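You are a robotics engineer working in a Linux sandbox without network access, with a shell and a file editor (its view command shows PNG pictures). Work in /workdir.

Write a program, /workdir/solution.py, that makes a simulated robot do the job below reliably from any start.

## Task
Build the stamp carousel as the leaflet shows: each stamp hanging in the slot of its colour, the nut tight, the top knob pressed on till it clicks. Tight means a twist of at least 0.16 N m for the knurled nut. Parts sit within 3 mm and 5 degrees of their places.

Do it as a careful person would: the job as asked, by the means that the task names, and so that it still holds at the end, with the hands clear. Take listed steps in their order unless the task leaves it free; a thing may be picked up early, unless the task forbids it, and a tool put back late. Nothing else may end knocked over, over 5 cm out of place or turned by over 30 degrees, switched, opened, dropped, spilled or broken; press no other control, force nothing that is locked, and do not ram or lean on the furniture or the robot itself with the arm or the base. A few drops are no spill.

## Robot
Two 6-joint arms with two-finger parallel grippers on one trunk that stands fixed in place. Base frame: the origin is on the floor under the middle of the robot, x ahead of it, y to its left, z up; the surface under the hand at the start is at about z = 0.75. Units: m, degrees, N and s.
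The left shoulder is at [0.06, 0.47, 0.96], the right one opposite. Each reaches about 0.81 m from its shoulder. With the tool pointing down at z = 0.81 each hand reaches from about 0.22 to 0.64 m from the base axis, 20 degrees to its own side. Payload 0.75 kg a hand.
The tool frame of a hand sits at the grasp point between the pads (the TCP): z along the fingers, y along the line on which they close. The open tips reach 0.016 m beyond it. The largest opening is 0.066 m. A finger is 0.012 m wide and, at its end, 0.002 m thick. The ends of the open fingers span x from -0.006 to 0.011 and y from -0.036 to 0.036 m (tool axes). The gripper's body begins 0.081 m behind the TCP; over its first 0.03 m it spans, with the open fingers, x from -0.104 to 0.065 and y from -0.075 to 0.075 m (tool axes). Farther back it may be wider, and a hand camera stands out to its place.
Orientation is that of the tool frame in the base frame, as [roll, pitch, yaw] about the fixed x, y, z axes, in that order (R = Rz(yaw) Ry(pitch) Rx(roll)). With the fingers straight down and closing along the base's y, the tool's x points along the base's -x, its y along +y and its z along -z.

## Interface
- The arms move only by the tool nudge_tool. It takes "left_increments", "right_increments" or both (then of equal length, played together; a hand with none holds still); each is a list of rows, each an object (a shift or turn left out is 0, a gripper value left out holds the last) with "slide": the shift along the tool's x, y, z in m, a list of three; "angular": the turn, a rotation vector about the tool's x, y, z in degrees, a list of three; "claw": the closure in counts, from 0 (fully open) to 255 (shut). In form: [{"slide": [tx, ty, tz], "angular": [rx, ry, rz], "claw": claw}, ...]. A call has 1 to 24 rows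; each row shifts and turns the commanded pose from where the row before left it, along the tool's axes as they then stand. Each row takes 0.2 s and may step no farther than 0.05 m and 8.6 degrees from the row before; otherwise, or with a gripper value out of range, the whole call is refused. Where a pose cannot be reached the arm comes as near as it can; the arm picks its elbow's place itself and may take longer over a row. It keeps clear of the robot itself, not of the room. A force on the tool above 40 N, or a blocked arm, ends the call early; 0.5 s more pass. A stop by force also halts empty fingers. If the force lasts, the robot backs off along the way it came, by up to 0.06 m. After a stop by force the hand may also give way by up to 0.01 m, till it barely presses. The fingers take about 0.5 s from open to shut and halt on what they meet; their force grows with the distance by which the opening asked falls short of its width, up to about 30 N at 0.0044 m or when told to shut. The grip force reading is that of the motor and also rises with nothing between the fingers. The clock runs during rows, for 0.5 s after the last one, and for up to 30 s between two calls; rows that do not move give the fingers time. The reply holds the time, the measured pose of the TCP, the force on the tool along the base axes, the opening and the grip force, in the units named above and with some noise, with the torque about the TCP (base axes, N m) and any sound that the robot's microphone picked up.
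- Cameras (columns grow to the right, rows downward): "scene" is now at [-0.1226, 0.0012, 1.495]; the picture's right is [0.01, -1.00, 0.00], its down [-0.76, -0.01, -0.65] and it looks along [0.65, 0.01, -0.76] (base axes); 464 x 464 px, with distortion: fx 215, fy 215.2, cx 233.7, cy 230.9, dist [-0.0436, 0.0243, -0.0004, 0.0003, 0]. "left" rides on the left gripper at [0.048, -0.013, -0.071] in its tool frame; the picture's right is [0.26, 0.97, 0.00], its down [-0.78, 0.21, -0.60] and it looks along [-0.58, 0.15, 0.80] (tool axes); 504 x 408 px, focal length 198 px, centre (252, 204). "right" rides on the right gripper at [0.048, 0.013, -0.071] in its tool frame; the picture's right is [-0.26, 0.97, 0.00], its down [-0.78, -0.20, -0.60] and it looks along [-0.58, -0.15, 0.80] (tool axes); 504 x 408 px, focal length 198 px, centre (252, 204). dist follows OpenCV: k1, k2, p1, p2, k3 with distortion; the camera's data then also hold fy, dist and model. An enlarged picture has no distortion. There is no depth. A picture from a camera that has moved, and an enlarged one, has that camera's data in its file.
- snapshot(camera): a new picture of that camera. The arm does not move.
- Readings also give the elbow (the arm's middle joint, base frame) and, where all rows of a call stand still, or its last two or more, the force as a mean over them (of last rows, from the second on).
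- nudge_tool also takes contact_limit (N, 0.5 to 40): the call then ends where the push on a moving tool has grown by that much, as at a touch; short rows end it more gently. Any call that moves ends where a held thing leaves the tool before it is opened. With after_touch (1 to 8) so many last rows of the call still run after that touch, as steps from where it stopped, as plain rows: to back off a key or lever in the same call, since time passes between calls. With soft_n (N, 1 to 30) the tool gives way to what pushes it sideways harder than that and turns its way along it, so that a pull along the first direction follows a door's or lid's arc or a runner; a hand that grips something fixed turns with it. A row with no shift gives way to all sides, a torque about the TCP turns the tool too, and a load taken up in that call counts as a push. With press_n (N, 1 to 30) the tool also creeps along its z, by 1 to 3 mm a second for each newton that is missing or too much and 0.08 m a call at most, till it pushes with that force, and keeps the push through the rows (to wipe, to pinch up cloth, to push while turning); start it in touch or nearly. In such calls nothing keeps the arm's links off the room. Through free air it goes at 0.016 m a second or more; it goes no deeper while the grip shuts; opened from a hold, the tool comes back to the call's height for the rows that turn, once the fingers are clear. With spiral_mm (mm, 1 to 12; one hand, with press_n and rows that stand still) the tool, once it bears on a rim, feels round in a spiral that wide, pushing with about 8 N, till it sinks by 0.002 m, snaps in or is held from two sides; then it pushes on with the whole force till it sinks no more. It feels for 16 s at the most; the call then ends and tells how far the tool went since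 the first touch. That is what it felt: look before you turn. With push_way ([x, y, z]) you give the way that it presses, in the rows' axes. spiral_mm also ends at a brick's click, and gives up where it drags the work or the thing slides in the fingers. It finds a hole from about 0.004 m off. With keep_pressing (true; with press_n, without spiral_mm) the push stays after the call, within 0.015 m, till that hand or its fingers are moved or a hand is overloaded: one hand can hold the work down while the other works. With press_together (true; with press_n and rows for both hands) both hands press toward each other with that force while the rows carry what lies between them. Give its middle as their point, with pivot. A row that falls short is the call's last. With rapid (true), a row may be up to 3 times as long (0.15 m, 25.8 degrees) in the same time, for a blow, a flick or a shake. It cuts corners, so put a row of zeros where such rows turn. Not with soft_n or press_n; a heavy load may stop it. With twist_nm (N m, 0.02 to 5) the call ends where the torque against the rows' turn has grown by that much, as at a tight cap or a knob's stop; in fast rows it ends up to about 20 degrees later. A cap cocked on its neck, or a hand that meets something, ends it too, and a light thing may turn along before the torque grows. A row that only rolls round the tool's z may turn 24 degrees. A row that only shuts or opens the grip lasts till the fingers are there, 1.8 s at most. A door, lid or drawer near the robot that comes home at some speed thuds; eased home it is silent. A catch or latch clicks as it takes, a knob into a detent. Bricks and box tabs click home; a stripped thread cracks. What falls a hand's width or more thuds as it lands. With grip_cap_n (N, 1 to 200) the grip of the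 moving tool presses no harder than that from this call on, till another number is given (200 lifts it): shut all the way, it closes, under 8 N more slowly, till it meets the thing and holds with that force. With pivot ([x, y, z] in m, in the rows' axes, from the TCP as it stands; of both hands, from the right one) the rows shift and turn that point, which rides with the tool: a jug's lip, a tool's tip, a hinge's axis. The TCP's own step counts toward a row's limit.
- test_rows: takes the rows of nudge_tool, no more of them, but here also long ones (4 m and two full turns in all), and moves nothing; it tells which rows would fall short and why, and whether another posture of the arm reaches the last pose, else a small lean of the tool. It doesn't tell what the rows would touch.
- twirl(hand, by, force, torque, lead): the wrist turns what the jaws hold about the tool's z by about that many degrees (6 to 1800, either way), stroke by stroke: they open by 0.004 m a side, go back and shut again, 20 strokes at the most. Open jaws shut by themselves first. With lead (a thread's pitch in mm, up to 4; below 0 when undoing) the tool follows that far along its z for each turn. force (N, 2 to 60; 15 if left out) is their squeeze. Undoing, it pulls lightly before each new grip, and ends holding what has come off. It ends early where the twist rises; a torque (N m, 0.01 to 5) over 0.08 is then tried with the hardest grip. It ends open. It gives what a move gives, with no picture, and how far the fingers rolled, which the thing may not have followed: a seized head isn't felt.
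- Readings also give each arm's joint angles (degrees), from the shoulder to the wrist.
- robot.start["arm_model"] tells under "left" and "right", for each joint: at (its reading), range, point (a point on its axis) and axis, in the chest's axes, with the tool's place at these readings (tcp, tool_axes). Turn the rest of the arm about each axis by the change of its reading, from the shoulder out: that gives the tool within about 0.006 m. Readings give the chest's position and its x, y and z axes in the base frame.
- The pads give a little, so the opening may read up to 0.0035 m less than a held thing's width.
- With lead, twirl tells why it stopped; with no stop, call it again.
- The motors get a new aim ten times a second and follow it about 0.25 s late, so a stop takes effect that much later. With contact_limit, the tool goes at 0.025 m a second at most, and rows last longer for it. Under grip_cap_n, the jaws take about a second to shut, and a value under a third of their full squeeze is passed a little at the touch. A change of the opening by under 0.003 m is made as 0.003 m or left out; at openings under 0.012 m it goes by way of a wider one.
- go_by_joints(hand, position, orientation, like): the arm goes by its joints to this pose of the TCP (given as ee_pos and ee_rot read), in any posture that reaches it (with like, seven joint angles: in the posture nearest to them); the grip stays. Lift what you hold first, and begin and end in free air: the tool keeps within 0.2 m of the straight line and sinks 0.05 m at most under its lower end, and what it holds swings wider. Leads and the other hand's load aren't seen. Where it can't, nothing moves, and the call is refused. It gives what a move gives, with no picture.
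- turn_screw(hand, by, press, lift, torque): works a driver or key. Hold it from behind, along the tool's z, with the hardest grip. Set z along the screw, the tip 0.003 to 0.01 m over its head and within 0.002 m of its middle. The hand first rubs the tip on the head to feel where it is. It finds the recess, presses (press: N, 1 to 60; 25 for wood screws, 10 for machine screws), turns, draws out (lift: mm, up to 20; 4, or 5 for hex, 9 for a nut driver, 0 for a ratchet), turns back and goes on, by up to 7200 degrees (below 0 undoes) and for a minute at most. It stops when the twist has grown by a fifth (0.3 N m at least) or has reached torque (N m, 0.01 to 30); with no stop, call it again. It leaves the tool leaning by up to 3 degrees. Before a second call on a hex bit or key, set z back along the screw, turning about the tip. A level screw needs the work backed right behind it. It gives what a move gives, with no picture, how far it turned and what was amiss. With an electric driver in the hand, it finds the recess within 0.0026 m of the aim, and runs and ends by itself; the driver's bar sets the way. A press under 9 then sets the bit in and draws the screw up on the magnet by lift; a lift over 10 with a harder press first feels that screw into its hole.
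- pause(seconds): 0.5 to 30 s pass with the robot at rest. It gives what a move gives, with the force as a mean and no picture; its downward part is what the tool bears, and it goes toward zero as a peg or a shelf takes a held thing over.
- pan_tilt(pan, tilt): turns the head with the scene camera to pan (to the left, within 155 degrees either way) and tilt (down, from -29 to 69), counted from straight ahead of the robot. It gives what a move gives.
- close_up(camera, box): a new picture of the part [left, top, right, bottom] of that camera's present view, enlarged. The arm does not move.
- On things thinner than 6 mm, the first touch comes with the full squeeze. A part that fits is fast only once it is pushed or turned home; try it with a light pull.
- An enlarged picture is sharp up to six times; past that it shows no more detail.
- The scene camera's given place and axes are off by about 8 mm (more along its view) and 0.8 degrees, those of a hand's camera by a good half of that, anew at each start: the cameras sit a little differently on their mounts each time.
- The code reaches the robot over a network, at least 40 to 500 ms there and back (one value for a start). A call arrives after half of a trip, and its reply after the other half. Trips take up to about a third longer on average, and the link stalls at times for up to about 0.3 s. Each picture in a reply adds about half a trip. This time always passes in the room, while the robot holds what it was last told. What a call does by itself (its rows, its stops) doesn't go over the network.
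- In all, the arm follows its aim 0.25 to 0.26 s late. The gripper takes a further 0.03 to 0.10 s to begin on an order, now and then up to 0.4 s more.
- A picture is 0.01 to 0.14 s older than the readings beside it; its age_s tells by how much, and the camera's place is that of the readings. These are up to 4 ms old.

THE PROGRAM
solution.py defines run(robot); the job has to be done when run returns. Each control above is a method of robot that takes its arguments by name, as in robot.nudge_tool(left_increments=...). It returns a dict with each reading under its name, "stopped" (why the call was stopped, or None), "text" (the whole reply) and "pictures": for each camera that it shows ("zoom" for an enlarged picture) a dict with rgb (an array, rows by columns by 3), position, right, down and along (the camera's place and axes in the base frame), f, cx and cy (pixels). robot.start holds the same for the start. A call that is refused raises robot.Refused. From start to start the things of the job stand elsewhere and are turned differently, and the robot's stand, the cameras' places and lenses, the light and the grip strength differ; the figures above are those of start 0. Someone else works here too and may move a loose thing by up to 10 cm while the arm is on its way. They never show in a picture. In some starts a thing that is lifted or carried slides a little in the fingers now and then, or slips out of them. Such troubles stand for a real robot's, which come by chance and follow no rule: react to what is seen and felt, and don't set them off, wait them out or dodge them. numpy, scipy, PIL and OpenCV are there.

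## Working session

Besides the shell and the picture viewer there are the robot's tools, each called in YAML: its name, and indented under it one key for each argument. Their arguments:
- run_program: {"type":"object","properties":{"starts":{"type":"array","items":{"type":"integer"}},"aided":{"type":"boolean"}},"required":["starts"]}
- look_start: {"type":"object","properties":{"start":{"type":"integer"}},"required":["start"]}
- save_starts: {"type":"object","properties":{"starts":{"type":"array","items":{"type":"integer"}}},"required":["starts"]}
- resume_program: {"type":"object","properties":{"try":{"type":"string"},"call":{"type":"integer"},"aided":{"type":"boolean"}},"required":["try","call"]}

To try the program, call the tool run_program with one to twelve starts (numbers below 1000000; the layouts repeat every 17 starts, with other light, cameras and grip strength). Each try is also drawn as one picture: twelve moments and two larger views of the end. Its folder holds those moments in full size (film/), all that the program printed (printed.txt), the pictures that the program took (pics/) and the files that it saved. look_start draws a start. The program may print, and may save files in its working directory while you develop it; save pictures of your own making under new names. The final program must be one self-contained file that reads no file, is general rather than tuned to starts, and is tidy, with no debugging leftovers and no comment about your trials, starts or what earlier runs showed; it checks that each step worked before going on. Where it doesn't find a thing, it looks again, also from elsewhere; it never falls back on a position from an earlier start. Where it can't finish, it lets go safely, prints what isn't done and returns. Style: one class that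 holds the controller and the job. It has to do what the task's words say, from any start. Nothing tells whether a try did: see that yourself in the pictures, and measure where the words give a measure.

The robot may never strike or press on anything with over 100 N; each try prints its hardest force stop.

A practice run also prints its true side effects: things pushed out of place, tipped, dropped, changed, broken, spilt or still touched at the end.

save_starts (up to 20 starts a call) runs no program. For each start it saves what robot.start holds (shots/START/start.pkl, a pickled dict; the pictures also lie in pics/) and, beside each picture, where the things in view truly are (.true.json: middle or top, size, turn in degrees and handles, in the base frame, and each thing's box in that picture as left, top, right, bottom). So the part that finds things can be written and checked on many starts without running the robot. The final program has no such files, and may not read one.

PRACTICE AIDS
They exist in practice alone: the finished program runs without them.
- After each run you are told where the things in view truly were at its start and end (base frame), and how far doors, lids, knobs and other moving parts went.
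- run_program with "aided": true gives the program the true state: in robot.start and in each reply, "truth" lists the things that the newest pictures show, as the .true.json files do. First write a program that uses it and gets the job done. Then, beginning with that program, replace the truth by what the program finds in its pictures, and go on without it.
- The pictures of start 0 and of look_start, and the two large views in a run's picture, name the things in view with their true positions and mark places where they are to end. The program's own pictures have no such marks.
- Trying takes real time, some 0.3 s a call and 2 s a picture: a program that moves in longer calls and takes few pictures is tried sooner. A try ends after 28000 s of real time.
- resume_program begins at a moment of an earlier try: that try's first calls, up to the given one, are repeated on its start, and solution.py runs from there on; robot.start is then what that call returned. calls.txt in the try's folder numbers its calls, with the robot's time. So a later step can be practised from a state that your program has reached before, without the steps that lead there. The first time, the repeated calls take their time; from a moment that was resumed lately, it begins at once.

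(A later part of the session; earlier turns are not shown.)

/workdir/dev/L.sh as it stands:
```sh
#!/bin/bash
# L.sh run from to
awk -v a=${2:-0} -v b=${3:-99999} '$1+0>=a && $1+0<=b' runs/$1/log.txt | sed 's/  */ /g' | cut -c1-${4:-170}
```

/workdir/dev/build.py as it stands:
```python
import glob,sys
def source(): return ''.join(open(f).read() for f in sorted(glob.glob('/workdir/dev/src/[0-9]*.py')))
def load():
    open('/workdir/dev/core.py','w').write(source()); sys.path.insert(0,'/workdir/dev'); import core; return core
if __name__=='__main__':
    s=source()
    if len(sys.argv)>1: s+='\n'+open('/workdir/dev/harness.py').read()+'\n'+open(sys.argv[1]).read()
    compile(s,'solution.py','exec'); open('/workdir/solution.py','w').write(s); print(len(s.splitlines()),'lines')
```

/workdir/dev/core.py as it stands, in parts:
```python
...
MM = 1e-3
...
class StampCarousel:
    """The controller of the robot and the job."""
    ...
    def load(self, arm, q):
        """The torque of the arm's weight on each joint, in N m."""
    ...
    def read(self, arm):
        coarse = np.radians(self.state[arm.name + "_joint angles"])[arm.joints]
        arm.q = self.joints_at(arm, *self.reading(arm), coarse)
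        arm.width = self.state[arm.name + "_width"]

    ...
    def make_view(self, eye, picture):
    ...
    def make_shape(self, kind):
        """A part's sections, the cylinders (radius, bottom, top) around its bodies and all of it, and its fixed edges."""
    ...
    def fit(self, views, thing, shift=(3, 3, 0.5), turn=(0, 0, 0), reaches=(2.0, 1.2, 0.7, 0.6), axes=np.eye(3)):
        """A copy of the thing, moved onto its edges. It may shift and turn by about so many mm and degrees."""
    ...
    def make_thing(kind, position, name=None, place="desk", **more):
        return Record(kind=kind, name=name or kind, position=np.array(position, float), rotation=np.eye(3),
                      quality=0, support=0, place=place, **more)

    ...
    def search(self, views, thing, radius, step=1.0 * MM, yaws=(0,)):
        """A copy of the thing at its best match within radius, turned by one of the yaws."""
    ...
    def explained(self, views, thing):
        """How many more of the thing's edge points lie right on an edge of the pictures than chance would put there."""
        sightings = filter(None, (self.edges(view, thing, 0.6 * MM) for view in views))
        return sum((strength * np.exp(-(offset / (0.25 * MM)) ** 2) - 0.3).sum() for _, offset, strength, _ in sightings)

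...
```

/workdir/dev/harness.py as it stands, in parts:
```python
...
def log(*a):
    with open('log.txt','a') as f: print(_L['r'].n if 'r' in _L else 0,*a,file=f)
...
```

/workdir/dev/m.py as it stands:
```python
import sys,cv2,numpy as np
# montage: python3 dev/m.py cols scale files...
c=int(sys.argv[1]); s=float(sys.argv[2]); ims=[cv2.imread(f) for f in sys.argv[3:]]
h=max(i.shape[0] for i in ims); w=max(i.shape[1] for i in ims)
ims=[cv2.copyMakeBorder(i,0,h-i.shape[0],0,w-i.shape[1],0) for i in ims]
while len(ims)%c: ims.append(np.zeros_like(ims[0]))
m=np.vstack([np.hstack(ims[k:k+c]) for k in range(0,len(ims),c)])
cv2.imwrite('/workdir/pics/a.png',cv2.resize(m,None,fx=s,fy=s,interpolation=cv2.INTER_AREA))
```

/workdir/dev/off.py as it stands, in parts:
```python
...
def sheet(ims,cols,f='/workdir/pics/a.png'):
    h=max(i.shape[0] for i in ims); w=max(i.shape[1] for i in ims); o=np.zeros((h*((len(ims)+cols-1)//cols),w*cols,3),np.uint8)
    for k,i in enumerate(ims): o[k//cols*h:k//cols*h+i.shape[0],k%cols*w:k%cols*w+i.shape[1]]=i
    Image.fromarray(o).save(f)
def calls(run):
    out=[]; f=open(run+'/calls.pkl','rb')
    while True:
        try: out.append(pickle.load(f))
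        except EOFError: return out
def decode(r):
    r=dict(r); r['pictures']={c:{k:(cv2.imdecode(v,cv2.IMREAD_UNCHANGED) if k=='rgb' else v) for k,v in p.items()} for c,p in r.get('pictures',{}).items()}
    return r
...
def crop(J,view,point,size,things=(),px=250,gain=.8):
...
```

```bash
cd /workdir; dev/L.sh 033_start3 860 1403 200 | grep -v -E "stops so far|colour|>check" | head -150
```

```text
860 confirm small disc q0.80 [ 0.2 -0.4 0.2] [0.2 0.1] yaw -0.1
861 hold left black q0.75 w20.5 [13.4 0.8 55.4] d [-0. -0. -0.1] [ 0. -0.1 -0. ]
862 move [508.8 203.2 850.5] [ 0.3 -0.2 -0.8] F [ 1.1 -1.3 5. ]
863 settle [-0.5 -0.3 -0.1] -> [-0.5 -0.3 -0.1] 0
864 move [518.7 179.2 850.6] [-0.1 -0.1 -0.7] F [-12.6 8.5 -0.5]
865 hold left black q0.73 w20.5 [13.4 0.8 55.2] d [ 0. 0. -0.2] [-0.1 -0. 0. ]
865 >swing left small disc 5 0
866 move [522.5 170. 850.6] [-0.3 0.2 -0.9] F [-14.6 9.5 -0.7]
868 move [522.4 170.3 844.1] [ 1.1 -0.9 0.4] F [-10. 7.2 1.4]
871 move [521.7 170.8 873.8] [-0.4 -0.2 1.3] F [ 1.5 -1.7 -7.2]
871 SAVE before hang small disc t=1826 cpu=166
874 confirm small disc q0.69 [ 0. 0.1 -0.4] [ 0.2 -0.1] yaw 1.0
874 slots left 8 [] [('pink', 28, 0.93, 0.5), ('teal', 88, 0.95, 0.5), ('white', 148, 0.96, 0.7), ('brown', -151, 0.84, 0.5), ('gray', -91, 0.84, 1.3), ('black', -31, 0.82, 0.8)]
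874 SAVE before thread washer t=1830 cpu=167
874 >find_tip left 9
879 confirm foot q0.71 [ 0.5 -0.2 -0.1] [0. 0.] yaw 0.0
879 <find_tip [540.3 129.7 927.7]
879 >shift_aside washer left 9
879 >free_spot washer 0.04
881 <free_spot [408.3 -30. 752. ]
881 PICK right washer 0 [ 340.6 -177.2 749.5]
885 confirm washer q0.99 [-0.2 -0.3 0. ] [ 0. -0.] yaw 0.0
886 settle [-0.3 0.4 -0.7] -> [-0.3 0.4 -0.7] 0
887 move [ 340.4 -177.5 749.5] [-0.4 0.1 -4. ] F [-8. -7.7 10.5]
893 settle [-0.4 0.1 -4. ] -> [-1.5 -1.1 -3.9] 6
895 move [ 340.4 -177.5 760. ] [ 0.3 -0.6 1.3] F [-1.6 -0.9 -8.5]
895 TROUBLE the fingers do not get hold of the washer | thread:1588 bring:1571 fetch:1478 shift_aside:1471 pick:1927 pick:1290 grasp:1320
895 >recover
897 move [ 342.7 -175.2 820.4] [-0.5 -0.1 0.5] F [-0.7 0.1 -8.6]
899 >foot_stays
900 <foot_stays True
900 >find_tip left 9
905 confirm foot q0.71 [-0.7 0. -0.5] [-0. -0.] yaw 0.0
905 <find_tip [539.6 129.7 927.4]
905 >shift_aside washer left 9
905 >free_spot washer 0.04
907 <free_spot [407.6 -30. 752. ]
907 PICK right washer 0 [ 340.4 -177.5 749.5]
911 confirm washer q0.99 [ 0.2 -0. 0. ] [-0. -0.] yaw 0.0
912 settle [ 0. 0.1 -1. ] -> [ 0. 0.1 -1. ] 0
913 move [ 340.5 -177.5 749.5] [ 0.4 0.3 -0.8] F [2.2 1.7 4.7]
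913 settle [ 0.4 0.3 -0.8] -> [ 0.4 0.3 -0.8] 0
915 move [ 340.5 -177.4 769.5] [-0.3 -0.4 1. ] F [-1.5 -1.5 -8.7]
916 hold right washer q0.87 w22.6 [ 2.1 -0.1 21.6] d [-0.4 -0.1 0.6] [ 0.1 -0.2 -0. ]
916 >put_down right [407.6 -30. ]
918 hold right washer q0.61 w22.6 [ 2.7 0.1 21.2] d [ 0.5 0.1 -0.4] [0.1 6.9 0. ]
919 move [407.6 -30. 748.5] [-1.1 -1.4 -5.5] F [13.6 16.4 -2.1]
922 move [408.2 -28.9 780.6] [0. 0.3 1.2] F [-0.3 -0.8 -8.3]
922 PICK left washer 9 [408.6 -28.4 755. ]
928 confirm washer q0.95 [-1.2 -0.8 -0.8] [ 0. -0.] yaw 0.0
930 confirm washer q0.97 [ 0.7 0.2 -0.6] [ 0. -0.] yaw 0.0
931 settle [-0.1 1.2 -1.8] -> [-0.1 1.2 -1.8] 0
932 move [408. -29. 753.7] [ 0.1 -0.1 -0.6] F [ 2.4 -3.8 4.4]
932 settle [ 0.1 -0.1 -0.6] -> [ 0.1 -0.1 -0.6] 0
934 move [408.1 -28.9 773.7] [-0.1 -0.3 1.4] F [ 2.3 -3.3 -8. ]
935 hold left washer q0.74 w22.3 [ 2.7 0.4 22.1] d [-0.2 0.4 0.8] [-0.1 5.4 0. ]
935 >enter left [539.6 129.7 927.4] 0.007
936 >foot_stays
937 <foot_stays True
938 hold left washer q0.63 w22.3 [ 2.7 0.4 21.6] d [-0. 0. -0.5] [-0. -1.7 0. ]
943 settle [-0.3 0.7 -0.7] -> [-0.5 -0.1 -0.6] 4
945 hold left washer q0.54 w22.3 [ 0.5 0.7 25.2] d [-2.2 0.3 3.7] [-0.1 -2. 0. ]
946 move [539.6 129.7 894.4] [-2.4 0.7 -3.7] F [-5.2 4.4 1.6]
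949 move [542.4 129. 952.1] [-0.4 0.3 -0.7] F [-21.4 14.5 -6.2]
952 on_post washer 1.2 q0.79 [ 0.7 -0.3]
952 SAVE before tighten nut t=1982 cpu=169
952 >find_tip left 9
957 confirm foot NONE
957 TROUBLE the post is not where it was | tighten:1609 thread:1588 bring:1570 find_tip:1526
957 >recover
958 >foot_stays
959 <foot_stays True
959 >find_tip left 9
964 confirm foot q0.47 [ 0. 0.3 -0.8] [-0. 0.] yaw 0.0
964 <find_tip [539.7 130. 927.1]
964 >shift_aside nut left 9
964 >free_spot nut 0.04
966 <free_spot [407.7 -30. 752. ]
966 PICK right nut 0 [ 554.8 -347.6 749. ]
970 confirm nut q0.90 [ 0.2 -0.2 -0.3] [0. 0.] yaw 0.0
972 confirm nut q0.90 [-0.1 0.5 -0.4] [0. 0.] yaw 0.0
973 settle [ 0.9 0. -0.3] -> [ 0.9 0. -0.3] 0
974 move [ 554.8 -347.4 748.4] [ 0.4 -0.5 1.3] F [-1.5 0. 3.7]
974 settle [ 0.4 -0.5 1.3] -> [ 0.4 -0.5 1.3] 0
976 move [ 554.7 -347.2 768.4] [-0.1 -0. 1.9] F [-1.7 -0.1 -8.5]
977 hold right nut q0.87 w28.5 [ 2.4 -0.1 21.7] d [ 0.4 -0.1 0. ] [-0.1 0.2 -0. ]
977 >put_down right [407.7 -30. ]
979 hold right nut q0.77 w28.5 [ 2.3 -0.1 21.9] d [-0. 0. 0.2] [ 0.1 -0.2 0. ]
980 move [407.7 -30. 748.5] [-1.3 -0.5 -4.4] F [-13. -18. 5.1]
983 move [409.6 -29.7 782.7] [ 0.4 -0.6 0.3] F [-0.9 0. -7.3]
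983 PICK left nut 9 [409.3 -28.9 755. ]
989 confirm nut q0.87 [-1.2 -0.3 -0.9] [ 0. -0.] yaw 0.0
990 settle [-0.1 -0.3 -1.6] -> [-0.1 -0.3 -1.6] 0
991 move [408.1 -29.2 754.1] [ 0.3 -0.5 -0.2] F [-5.3 8.2 4.2]
991 settle [ 0.3 -0.5 -0.2] -> [ 0.3 -0.5 -0.2] 0
993 move [408. -29.3 774.1] [-0.2 -0.5 2.7] F [ 0. -1.1 -7.6]
994 hold left nut q0.78 w28.8 [ 2.8 0.4 25.1] d [-1.8 0.4 1.3] [-0. -0.5 0. ]
994 >enter left [539.7 130. 927.1] 0.007
995 >foot_stays
996 <foot_stays True
997 hold left nut q0.72 w28.8 [ 2.7 0.5 25.1] d [-0.1 0. 0.1] [-0. 1.2 0. ]
1004 settle [ 0.3 -0.8 3.3] -> [ 0.5 -0.9 3.5] 6
1006 hold left nut q0.71 w28.8 [ 1.3 0.4 27. ] d [-1.5 -0. 1.9] [-0.1 -3. 0. ]
1007 move [539.7 130. 909. ] [-1.9 1.1 -1.2] F [ 5.6 -5.4 4.7]
1010 move [539.7 130.4 944.5] [-0.2 0.1 -1.6] F [-22.1 15.7 -6.8]
1013 on_post nut 8.4 q0.82 [ 0.7 -0.3]
1016 confirm nut q0.83 [ 0.5 0.5 -0.6] [ 0.7 -0.3] yaw 0.0
1023 settle [ 1.3 -1.1 5.3] -> [0.6 0.3 1.8] 6
1025 twist 0.04 roll 19
1025 twist 0.04 roll 19
1026 twist 0.05 roll -7
1026 twist 0.05 roll -7
1027 twist 0.06 roll -34
1027 twist 0.06 roll -34
1028 twist 0.02 roll -50
1028 twist 0.02 roll -50
1032 confirm nut q0.75 [-1.9 1.1 -0.4] [ 0.7 -0.3] yaw 0.0
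1037 settle [ 0.7 -1.1 2.8] -> [-0.3 0.6 -1.1] 4
1039 twist 0.09 roll 20
1039 twist 0.09 roll 20
1040 twist 0.03 roll -8
1040 twist 0.03 roll -8
1041 twist 0.03 roll -34
1041 twist 0.03 roll -34
1042 twist 0.14 roll -50
1042 twist 0.14 roll -50
1046 confirm nut q0.71 [-0.4 0.1 -0. ] [ 0.7 -0.3] yaw 0.0
1050 settle [ 1.2 -0.5 2.1] -> [-0.2 0.3 -1.4] 3
1052 twist -0.00 roll 19
1052 twist -0.00 roll 19
1053 twist 0.06 roll -7
1053 twist 0.06 roll -7
1054 twist 0.09 roll -34
1054 twist 0.09 roll -34
1055 twist 0.08 roll -50
1055 twist 0.08 roll -50
1059 confirm nut q0.72 [-0.7 -0.2 0.1] [ 0.7 -0.3] yaw 0.0
1060 settle [ 0.1 -0.3 1.2] -> [ 0.1 -0.3 1.2] 0
1062 twist 0.05 roll 19
1062 twist 0.05 roll 19
1063 twist 0.10 roll -7
1063 twist 0.10 roll -7
1064 twist 0.03 roll -34
1064 twist 0.03 roll -34
1065 twist 0.01 roll -50
1065 twist 0.01 roll -50
1069 confirm nut q0.72 [-2.6 1.2 0. ] [ 0.7 -0.3] yaw 0.0
1075 settle [ 0.4 -0.3 1.9] -> [ 0.7 -0.3 1.3] 5
1077 twist -0.06 roll 19
1077 twist -0.06 roll 19
```

```bash
cd /workdir; dev/L.sh 033_start3 1013 1403 200 | grep -v -E "stops so far|colour|>check" | uniq | awk '/twist/{printf "%s ", $3; next}{print}' | cut -c1-200 | tail -95
```

```text
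1013 on_post nut 8.4 q0.82 [ 0.7 -0.3]
1016 confirm nut q0.83 [ 0.5 0.5 -0.6] [ 0.7 -0.3] yaw 0.0
1023 settle [ 1.3 -1.1 5.3] -> [0.6 0.3 1.8] 6
0.04 0.05 0.06 0.02 1032 confirm nut q0.75 [-1.9 1.1 -0.4] [ 0.7 -0.3] yaw 0.0
1037 settle [ 0.7 -1.1 2.8] -> [-0.3 0.6 -1.1] 4
0.09 0.03 0.03 0.14 1046 confirm nut q0.71 [-0.4 0.1 -0. ] [ 0.7 -0.3] yaw 0.0
1050 settle [ 1.2 -0.5 2.1] -> [-0.2 0.3 -1.4] 3
-0.00 0.06 0.09 0.08 1059 confirm nut q0.72 [-0.7 -0.2 0.1] [ 0.7 -0.3] yaw 0.0
1060 settle [ 0.1 -0.3 1.2] -> [ 0.1 -0.3 1.2] 0
0.05 0.10 0.03 0.01 1069 confirm nut q0.72 [-2.6 1.2 0. ] [ 0.7 -0.3] yaw 0.0
1075 settle [ 0.4 -0.3 1.9] -> [ 0.7 -0.3 1.3] 5
-0.06 0.03 0.08 0.06 1084 confirm nut q0.72 [-1. -0.4 -0.1] [ 0.7 -0.3] yaw 0.0
1091 settle [ 0.2 -0.5 2.9] -> [ 0.6 -0.4 2.8] 6
-0.07 0.09 0.04 0.04 1100 confirm nut q0.70 [-0.7 0.2 0. ] [ 0.7 -0.3] yaw 0.0
1107 settle [ 1. -0.6 2.3] -> [-0.6 0.7 -2.6] 6
0.09 0.08 0.06 0.07 1116 confirm nut q0.68 [-2.5 1. -0. ] [ 0.7 -0.3] yaw 0.0
1123 settle [0.5 0.1 1.7] -> [ 1.2 -0.7 3.4] 6
0.06 0.03 0.05 0.02 1132 confirm nut q0.69 [-1. -0.1 -0. ] [ 0.7 -0.3] yaw 0.0
1138 settle [ 0.2 -0.3 2. ] -> [ 0.1 0. -0.4] 5
0.08 0.04 0.06 0.06 1147 confirm nut q0.71 [-1.1 -0.2 -0. ] [ 0.7 -0.3] yaw 0.0
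1152 settle [-0.9 0.9 -1.5] -> [-0.4 0.3 -1.4] 4
-0.01 0.06 0.06 0.09 1161 confirm nut q0.72 [-1.6 -0.2 0.1] [ 0.7 -0.3] yaw 0.0
1168 settle [ 0.9 -0.5 2.5] -> [-1.1 1.1 -1.7] 6
0.07 0.09 0.04 0.06 1177 confirm nut q0.70 [-2.9 -0. 0.1] [ 0.7 -0.3] yaw 0.0
1179 settle [ 1.3 -0.2 1.9] -> [ 0.7 -0.1 1.3] 1
0.03 0.01 0.02 0.08 1188 confirm nut q0.74 [-1.5 1.4 0.2] [ 0.7 -0.3] yaw 0.0
1189 settle [-0.4 0.2 -0.8] -> [-0.4 0.2 -0.8] 0
0.01 0.09 0.01 0.03 1198 confirm nut q0.71 [-1.6 0. 0. ] [ 0.7 -0.3] yaw 0.0
1205 settle [ 1.4 -0.6 2.2] -> [ 1.1 -0.9 2.9] 6
0.05 0.04 -0.01 0.03 1214 confirm nut q0.69 [-1.7 1.4 0. ] [ 0.7 -0.3] yaw 0.0
1216 settle [0.3 0.5 1.8] -> [0.4 0.6 0.9] 1
0.00 0.06 -0.01 -0.03 1225 confirm nut q0.75 [-0.7 1.1 -0. ] [ 0.7 -0.3] yaw 0.0
1227 settle [1.5 0.3 2.2] -> [ 0.3 -0.1 -1. ] 1
0.04 0.05 0.10 -0.00 1236 confirm nut q0.69 [-1.1 -0.1 -0.1] [ 0.7 -0.3] yaw 0.0
1239 settle [ 0.2 -0.5 2.1] -> [ 0.7 -0.3 0.4] 2
-0.04 0.04 0.03 0.02 1248 confirm nut q0.77 [-0.2 0.4 0.2] [ 0.7 -0.3] yaw 0.0
1255 settle [ 0.5 -0.1 1.9] -> [-0.5 0.7 -2.3] 6
0.03 0.07 0.06 0.04 1264 confirm nut q0.69 [-1.5 1. 0.1] [ 0.7 -0.3] yaw 0.0
1266 settle [0.4 0.1 2.5] -> [-0.1 -0.4 -0.7] 1
0.14 0.10 0.07 0.04 0.06 1276 confirm nut q0.76 [-0.6 0.1 -0.1] [ 0.7 -0.3] yaw 0.0
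1277 settle [-0. 0.7 -1.2] -> [-0. 0.7 -1.2] 0
-0.01 0.07 0.10 0.01 1286 confirm nut q0.75 [-1.2 0.7 -0.2] [ 0.7 -0.3] yaw 0.0
1291 settle [ 1.1 -0.8 3. ] -> [ 0.5 -0.4 1.2] 4
0.01 0.03 -0.00 0.06 1300 confirm nut q0.69 [-1.1 0.6 0.2] [ 0.7 -0.3] yaw 0.0
1303 settle [ 0.7 -0.1 2.2] -> [ 0. 0.2 -0.8] 2
0.03 0.03 0.07 0.05 1312 confirm nut q0.74 [-0.7 -0.1 0. ] [ 0.7 -0.3] yaw 0.0
1313 settle [-0.1 0.1 0.6] -> [-0.1 0.1 0.6] 0
-0.03 0.05 0.05 0.02 1322 confirm nut q0.70 [-1.7 0.3 -0.1] [ 0.7 -0.3] yaw 0.0
1329 settle [ 0.9 -0.5 2.3] -> [ 0. -0.3 -1. ] 6
0.02 0.08 0.11 0.17 1338 confirm nut q0.73 [-0.2 0.1 0.2] [ 0.7 -0.3] yaw 0.0
1342 settle [ 1.3 -0.7 3.1] -> [-0.4 0.4 -1.4] 3
0.34 0.37 1348 move [509.7 139.4 933.4] [0.3 0.3 2.1] F [ 1.2 -1.7 -7.2]
1348 SAVE before press_on knob t=2738 cpu=179
1348 >find_tip left 10
1353 confirm foot NONE
1353 TROUBLE the post is not where it was | press_on:1646 bring:1570 find_tip:1526
1353 >recover
1354 >foot_stays
1355 <foot_stays False
1355 >find_tip left 0
1360 confirm foot NONE
1360 TROUBLE the post is not where it was | press_on:1646 bring:1570 find_tip:1526
1360 >recover
1361 >foot_stays
1362 <foot_stays True
1362 >find_tip left 0
1367 confirm foot q0.50 [ 4.7 -0.7 -0.2] [ 0. -0.] yaw 0.0
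1367 <find_tip [508.3 139.7 927.7]
1367 PICK left knob 19 [ 335.2 -124.7 749.3]
1370 confirm knob q0.70 [-0.2 -0.4 -0.1] [0. 0.] yaw 0.0
1372 settle [-0.2 -1.5 1.4] -> [ 0.2 0.5 -0.6] 1
1373 move [ 335. -125.1 749.3] [-0.3 -0.1 -0.8] F [-11.4 23.9 5.1]
1373 settle [-0.3 -0.1 -0.8] -> [-0.3 -0.1 -0.8] 0
1375 move [ 335.2 -125. 769.3] [-2. 3.1 -2.5] F [ 13.7 -25.8 -6.5]
1376 hold left knob q0.62 w24.5 [ 7.7 0.4 26.6] d [-0.2 0.4 0.4] [-0. 0.5 0. ]
1376 >enter left [508.3 139.7 927.7] 0.004
1378 >foot_stays
1379 <foot_stays True
1380 hold left knob q0.54 w24.2 [ 7.7 0.4 26.6] d [ 0. -0. -0.1] [ 0. -0. -0.]
1387 settle [-0.2 0.8 -0.1] -> [-0.2 0.4 -0.4] 6
1389 hold left knob q0.55 w24.2 [ 7.7 0.4 26.6] d [-0. 0.1 0. ] [-0. -0.1 0. ]
1394 TEXT nudge_tool ['heard: snap']
1397 move [507. 140.8 957.7] [ 0.1 -0.3 2.3] F [ 2.4 0.6 -7.1]
1400 on_post knob 0.6 q0.64 [-0. 0.1]
1400 SAVE before <lambda> hands t=2832 cpu=183
1400 >recover
1401 >foot_stays
1402 <foot_stays True
1402 SAVE end t=2837 cpu=183
```

View /workdir/runs/033_start3/film.png

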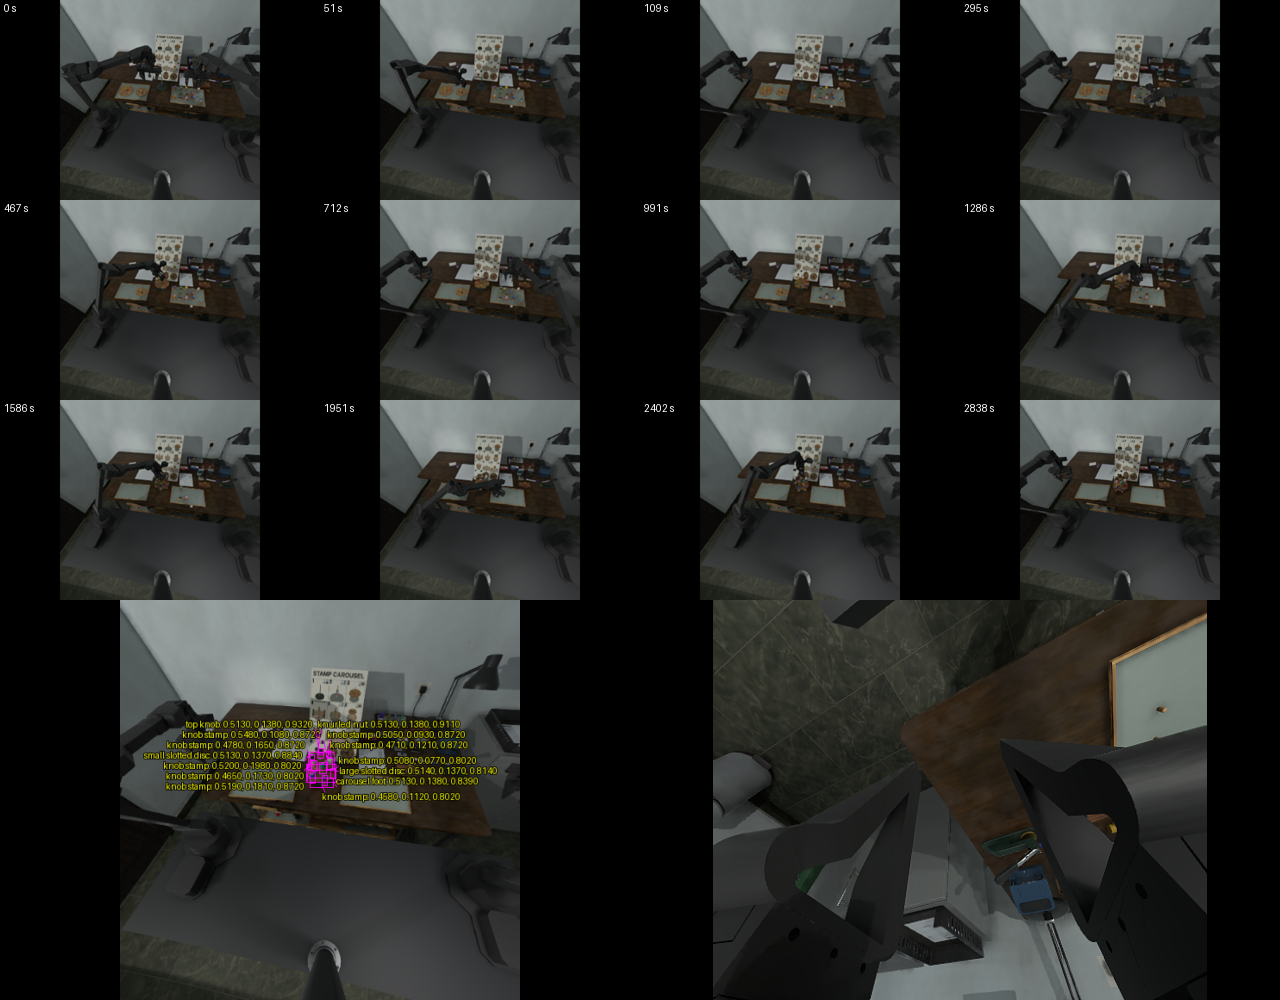

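```bash
cd /workdir; ls runs/033_start3/dbg | grep -E "foot" | tr '\n' ' '; ls runs/033_start7/dbg | grep foot | tr '\n' ' '; python3 dev/m.py 4 0.75 runs/033_start3/dbg/0879_confirm*foot.jpg runs/033_start3/dbg/0957_confirm*foot.jpg runs/033_start3/dbg/1353_confirm*foot.jpg runs/033_start3/dbg/1367_confirm*foot.jpg $(ls runs/033_start7/dbg/*confirm*foot.jpg | tail -4)
```

```text
0111_confirm0_foot.jpg 0111_confirm1_foot.jpg 0165_confirm0_foot.jpg 0165_confirm1_foot.jpg 0491_confirm0_foot.jpg 0491_confirm1_foot.jpg 0537_confirm0_foot.jpg 0537_confirm1_foot.jpg 0879_confirm0_foot.jpg 0879_confirm1_foot.jpg 0905_confirm0_foot.jpg 0905_confirm1_foot.jpg 0957_confirm0_foot.jpg 0957_confirm1_foot.jpg 0964_confirm0_foot.jpg 0964_confirm1_foot.jpg 1353_confirm0_foot.jpg 1353_confirm1_foot.jpg 1360_confirm0_foot.jpg 1360_confirm1_foot.jpg 1367_confirm0_foot.jpg 1367_confirm1_foot.jpg 0111_confirm0_foot.jpg 0111_confirm1_foot.jpg 0158_confirm0_foot.jpg 0158_confirm1_foot.jpg 0361_confirm0_foot.jpg 0361_confirm1_foot.jpg 0406_confirm0_foot.jpg 0406_confirm1_foot.jpg 0633_confirm0_foot.jpg 0633_confirm1_foot.jpg 0663_confirm0_foot.jpg 0663_confirm1_foot.jpg 0670_confirm0_foot.jpg 0670_confirm1_foot.jpg 0677_confirm0_foot.jpg 0677_confirm1_foot.jpg 0684_confirm0_foot.jpg 0684_confirm1_foot.jpg 0691_confirm0_foot.jpg 0691_confirm1_foot.jpg 0698_confirm0_foot.jpg 0698_confirm1_foot.jpg 0705_confirm0_foot.jpg 0705_confirm1_foot.jpg 
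```

View /workdir/pics/a.png

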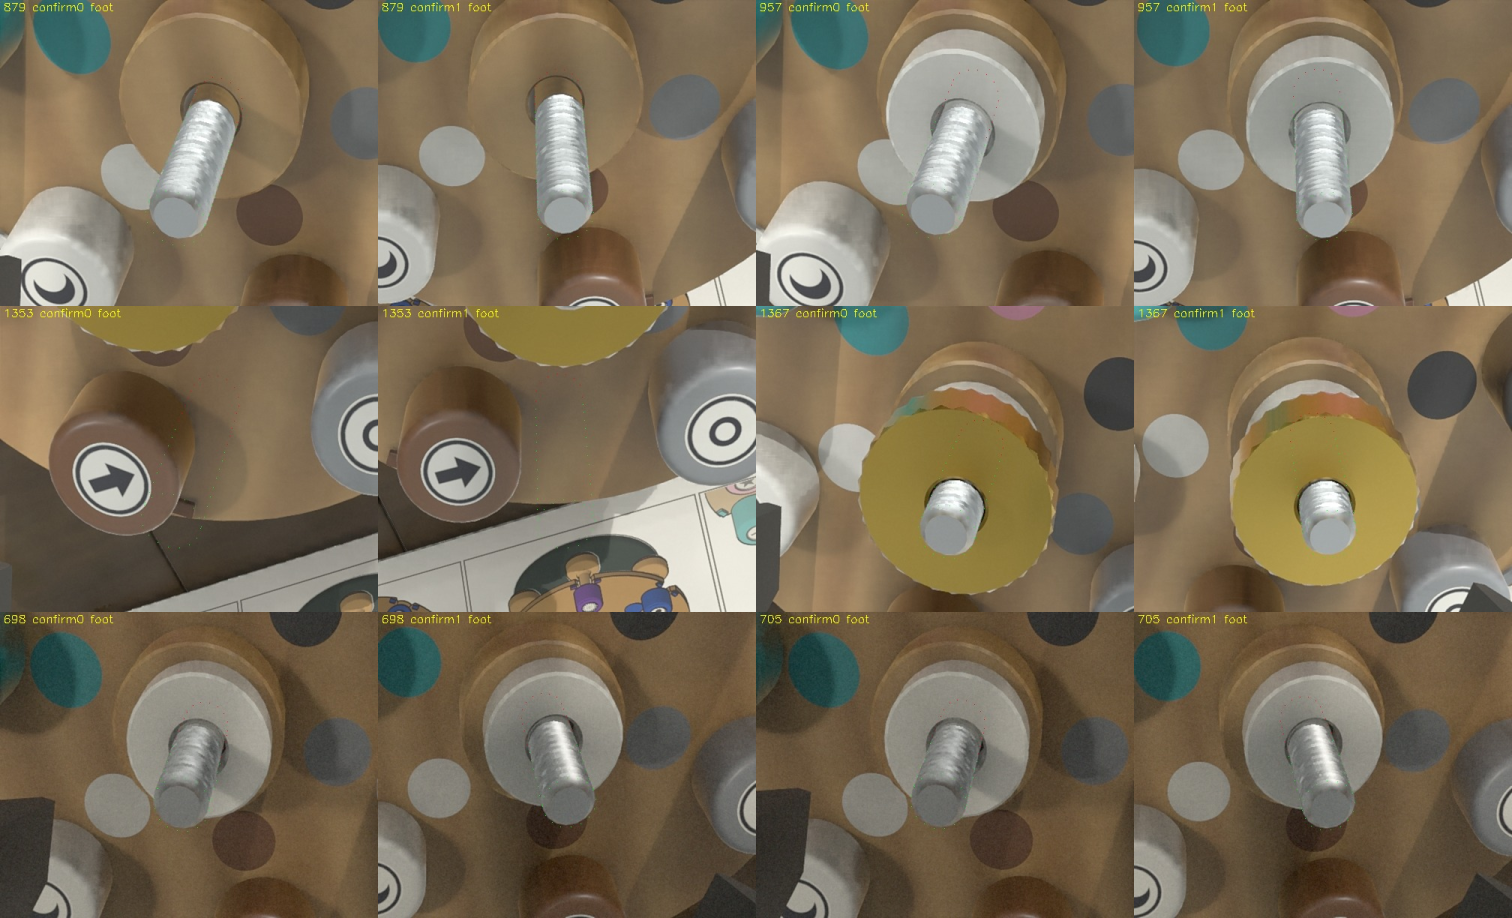

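```bash
cd /workdir/dev; cat > t34.py <<'E'
from off import *
import re,os
# collect find_tip views of batch 033
out=[]
for st in (1,2,3,5,7,11):
    run=f'/workdir/runs/033_start{st}'
    ns=[int(l.split()[0]) for l in open(run+'/log.txt') if ' confirm foot' in l]
    states=sorted(int(f[-8:-4]) for f in glob.glob(run+'/state_*.pkl'))
    f=open(run+'/calls.pkl','rb'); i=-1; want={}
    for n in ns: want[n]=n; want[n-2]=n
    J=None; V={}
    while True:
        try: name,kw,r=pickle.load(f)
        except EOFError: break
        i+=1
        if i+1 in want and 'left_ee_pos' in r: prev=r
        if i in want and name=='close_up':
            s=max(x for x in states if x<=i); d=pickle.load(open(f'{run}/state_{s:04d}.pkl','rb'))
            J=StampCarousel.__new__(StampCarousel); vars(J).update(d); J.shapes={k:J.make_shape(k) for k in J.PARTS}
            J.state=prev; [J.read(a) for a in J.arms]
            v=J.make_view({'left':J.left,'right':J.right,'scene':J.head}[kw['camera']],list(decode(r)['pictures'].values())[0])
            V.setdefault(want[i],[]).append(v)
            if want[i]==i: out.append((st,i,J.done,J.tip(),V[i]))
pickle.dump(out,open('tips.pkl','wb')); print([(o[0],o[1],o[2],len(o[4])) for o in out])
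E
OMP_NUM_THREADS=1 python3 t34.py
cat > t35.py <<'E'
from off import *
D=pickle.load(open('tips.pkl','rb'))
J=StampCarousel.__new__(StampCarousel); J.head=None; J.things={}
M={'old':([[(4,-40),(4,-.3)]],[]),'fil':([[(4,-40),(4,-1.2),(3.65,-.35),(2.9,0)]],[]),'ring':([[(4,-40),(4,-1.2),(3.65,-.35),(2.9,0)]],[(2.9,0)]),'ring3':([[(4,-40),(4,-1.0),(3.7,-.3),(3,0)]],[(3,0)])}
J.PARTS={**J.PARTS,**M}; J.shapes={k:J.make_shape(k) for k in J.PARTS}; ims=[]
for st,n,done,tip,V in D:
    s='%2d %4d %d '%(st,n,done)
    for k in M:
        p=J.make_thing(k,tip,'foot'); g=J.search(V,p,7*MM); f=J.fit(V,g,(3,3,1))
        s+=' | %.2f %.2f %4.0f %s'%(g.score,f.quality,J.explained(V,f),np.round((f.position-tip)/MM,1))
        if k=='ring' and n in(111,879,957,1367,698): ims+=[crop(J,v,f.position,.008,[f],300) for v in V]
    print(s)
sheet(ims[-12:],4)
E
OMP_NUM_THREADS=1 python3 t35.py
```

```text
[(1, 109, 1, 2), (1, 162, 2, 2), (2, 109, 1, 2), (2, 144, 2, 2), (3, 111, 1, 2), (3, 165, 2, 2), (3, 491, 4, 2), (3, 537, 5, 2), (3, 879, 7, 2), (3, 905, 7, 2), (3, 957, 8, 2), (3, 964, 8, 2), (3, 1353, 9, 2), (3, 1360, 9, 2), (3, 1367, 9, 2), (5, 108, 1, 2), (5, 158, 2, 2), (7, 111, 1, 2), (7, 158, 2, 2), (7, 361, 4, 2), (7, 406, 5, 2), (7, 633, 7, 2), (7, 663, 8, 2), (7, 670, 8, 2), (7, 677, 8, 2), (7, 684, 8, 2), (7, 691, 8, 2), (7, 698, 8, 2), (7, 705, 8, 2), (11, 111, 1, 2), (11, 159, 2, 2)]
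 1  109 1  | 0.66 0.66   53 [-1.3 -1.1  0.1] | 0.66 0.75   49 [-1.2 -1.2  0.7] | 0.63 0.68   52 [-1.2 -1.2  0.7] | 0.64 0.66   54 [-1.2 -1.1  0.6]
 1  162 2  | 0.65 0.62   50 [ 0.7 -0.5 -0.6] | 0.68 0.73   49 [ 0.8 -0.5  0.1] | 0.67 0.72   55 [ 0.8 -0.6  0.3] | 0.66 0.70   57 [ 0.8 -0.6  0.4]
 2  109 1  | 0.59 0.66   56 [-0.8  0.9 -0.4] | 0.59 0.62   59 [-0.8  0.9  0. ] | 0.55 0.61   68 [-0.8  1.   0.3] | 0.55 0.59   70 [-0.7  1.   0.2]
 2  144 2  | 0.59 0.56   39 [-0.5 -1.4 -0.1] | 0.64 0.65   37 [-0.6 -1.3 -0.4] | 0.61 0.69   55 [-0.5 -1.3 -0.7] | 0.60 0.67   52 [-0.5 -1.3 -0.7]
 3  111 1  | 0.57 0.67   43 [ 0.5 -0.8 -0.4] | 0.58 0.70   49 [ 0.5 -0.8 -0.8] | 0.53 0.65   57 [ 0.5 -0.8 -0.5] | 0.53 0.67   56 [ 0.5 -0.8 -0.6]
 3  165 2  | 0.58 0.65   44 [-0.3  0.1 -0.3] | 0.59 0.67   52 [-0.3  0.1 -0.6] | 0.54 0.68   61 [-0.3  0.  -0.2] | 0.52 0.69   61 [-0.2  0.  -0.2]
 3  491 4  | 0.47 0.60   42 [-0.1  0.  -0.5] | 0.50 0.64   52 [-0.1  0.  -0.7] | 0.49 0.62   59 [-0.1  0.  -0.4] | 0.49 0.61   62 [-0.  -0.  -0.4]
 3  537 5  | 0.51 0.60   47 [ 0.1 -0.1 -0.2] | 0.54 0.62   54 [ 0.1 -0.  -0.5] | 0.51 0.61   59 [ 0.1 -0.1 -0.1] | 0.50 0.59   61 [ 0.2 -0.1 -0.1]
 3  879 7  | 0.68 0.71   37 [ 0.5 -0.2 -0.1] | 0.70 0.81   39 [ 0.4 -0.1 -0.7] | 0.65 0.77   52 [ 0.4 -0.1 -0.4] | 0.64 0.77   53 [ 0.4 -0.2 -0.5]
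 3  905 7  | 0.66 0.71   41 [-0.2 -0.1 -0.5] | 0.70 0.74   45 [-0.2 -0.2 -0.2] | 0.66 0.70   54 [-0.1 -0.2  0.1] | 0.64 0.70   54 [-0.1 -0.2  0. ]
 3  957 8  | 0.35 0.25   16 [ 1.1  0.9 -0.1] | 0.43 0.59   33 [ 0.5 -0.1 -0.7] | 0.42 0.59   45 [ 0.6 -0.1 -0.4] | 0.41 0.56   47 [ 0.6 -0.1 -0.4]
 3  964 8  | 0.35 0.47   27 [ 0.   0.3 -0.8] | 0.43 0.59   36 [ 0.2  0.1 -0.7] | 0.45 0.62   46 [ 0.3  0.  -0.2] | 0.43 0.61   48 [ 0.3  0.  -0.2]
 3 1353 9  | 0.20 0.17    6 [-7.1 -4.4  0.1] | 0.18 0.13    7 [-6.1 -4.6  0. ] | 0.21 0.19    8 [-6.1 -4.3  0.3] | 0.19 0.18    6 [-6.1 -4.2  0.3]
 3 1360 9  | 0.00 0.07    1 [-6.9 -6.8  0. ] | 0.00 0.07    1 [-6.9 -6.8  0. ] | 0.00 0.07    1 [-6.9 -6.8  0. ] | 0.00 0.04    1 [-6.9 -6.8  0. ]
 3 1367 9  | 0.00 0.12   -0 [-7.  -7.2  0. ] | 0.00 0.12    0 [-7.  -7.3  0. ] | 0.00 0.12    0 [-7.  -7.3  0. ] | 0.00 0.12    0 [-7.  -7.2  0. ]
 5  108 1  | 0.61 0.63   46 [-0.9 -0.6 -0.3] | 0.64 0.72   47 [-0.9 -0.6 -0.6] | 0.61 0.70   58 [-1.  -0.6 -0.8] | 0.60 0.70   56 [-1.  -0.6 -0.8]
 5  158 2  | 0.61 0.65   43 [-0.3  0.2 -0.2] | 0.63 0.73   42 [-0.4  0.3 -0.6] | 0.57 0.67   53 [-0.4  0.2 -0.5] | 0.58 0.64   52 [-0.4  0.2 -0.4]
 7  111 1  | 0.67 0.62   42 [-0.3 -1.5 -0.3] | 0.70 0.75   41 [-0.2 -1.5  0.2] | 0.65 0.72   50 [-0.2 -1.5  0.3] | 0.67 0.73   51 [-0.2 -1.5  0.2]
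 7  158 2  | 0.69 0.70   32 [ 0.1  0.3 -0.2] | 0.72 0.75   41 [ 0.1  0.3 -0.2] | 0.67 0.73   50 [ 0.2  0.3 -0.2] | 0.68 0.71   49 [ 0.2  0.3 -0.3]
 7  361 4  | 0.49 0.56   38 [-0.6  0.2 -0.2] | 0.55 0.68   38 [-0.5  0.1  0.3] | 0.54 0.63   42 [-0.5  0.1  0.4] | 0.54 0.63   43 [-0.5  0.1  0.2]
 7  406 5  | 0.49 0.62   35 [ 0.6 -0.3 -0.3] | 0.54 0.70   47 [ 0.6 -0.3 -0.3] | 0.51 0.65   53 [ 0.6 -0.3 -0. ] | 0.51 0.67   51 [ 0.6 -0.3 -0.3]
 7  633 7  | 0.62 0.75   25 [-0.2  0.2 -0.2] | 0.67 0.78   39 [-0.2  0.2 -0.2] | 0.62 0.68   46 [-0.2  0.2 -0.1] | 0.62 0.69   45 [-0.2  0.2 -0.2]
 7  663 8  | 0.35 0.27    9 [-5.8  3.6 -0.1] | 0.40 0.48   27 [-0.6  0.1  0.6] | 0.40 0.50   33 [-0.5  0.1  0.7] | 0.41 0.51   36 [-0.6  0.1  0.6]
 7  670 8  | 0.34 0.28   16 [-5.8  4.9  0.1] | 0.42 0.35   14 [-6.4  6.6  0. ] | 0.39 0.53   36 [-0.2  0.   0.2] | 0.41 0.56   38 [-0.2  0.  -0. ]
 7  677 8  | 0.39 0.40   10 [-6.3  6.7  0.1] | 0.37 0.56   30 [-0.1  0.  -0.2] | 0.38 0.52   36 [-0. -0. -0.] | 0.37 0.52   36 [-0.  -0.  -0.1]
 7  684 8  | 0.34 0.13   10 [-6.4  3.4 -0.1] | 0.38 0.24   16 [-6.3  6.5 -0. ] | 0.38 0.58   36 [-0.3 -0.1  0.1] | 0.39 0.58   38 [-0.3 -0.1  0.1]
 7  691 8  | 0.35 0.31   12 [-5.7  4.8  0. ] | 0.41 0.58   32 [-0.2 -0.   0. ] | 0.40 0.53   36 [-0.2 -0.   0.1] | 0.39 0.54   37 [-0.2 -0.  -0. ]
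 7  698 8  | 0.36 0.24   13 [-6.5  3.4 -0. ] | 0.39 0.33   14 [-6.5  6.4  0.1] | 0.39 0.52   35 [-0.2 -0.   0.3] | 0.42 0.52   37 [-0.2 -0.   0.2]
 7  705 8  | 0.37 0.32    9 [-6.   6.6  0.1] | 0.39 0.32   17 [-5.5  4.7  0.1] | 0.35 0.54   34 [-0.   0.1  0.3] | 0.38 0.54   36 [-0.   0.1  0.1]
11  111 1  | 0.65 0.66   27 [-1.3  0.  -0. ] | 0.70 0.71   42 [-1.3  0.1 -0.2] | 0.66 0.71   48 [-1.3  0.  -0.1] | 0.66 0.71   49 [-1.3  0.  -0. ]
11  159 2  | 0.71 0.66   32 [ 0.1  0.2 -0.1] | 0.72 0.74   42 [ 0.1  0.1 -0. ] | 0.68 0.71   52 [0.1 0.2 0.1] | 0.68 0.70   51 [ 0.1  0.2 -0. ]
```

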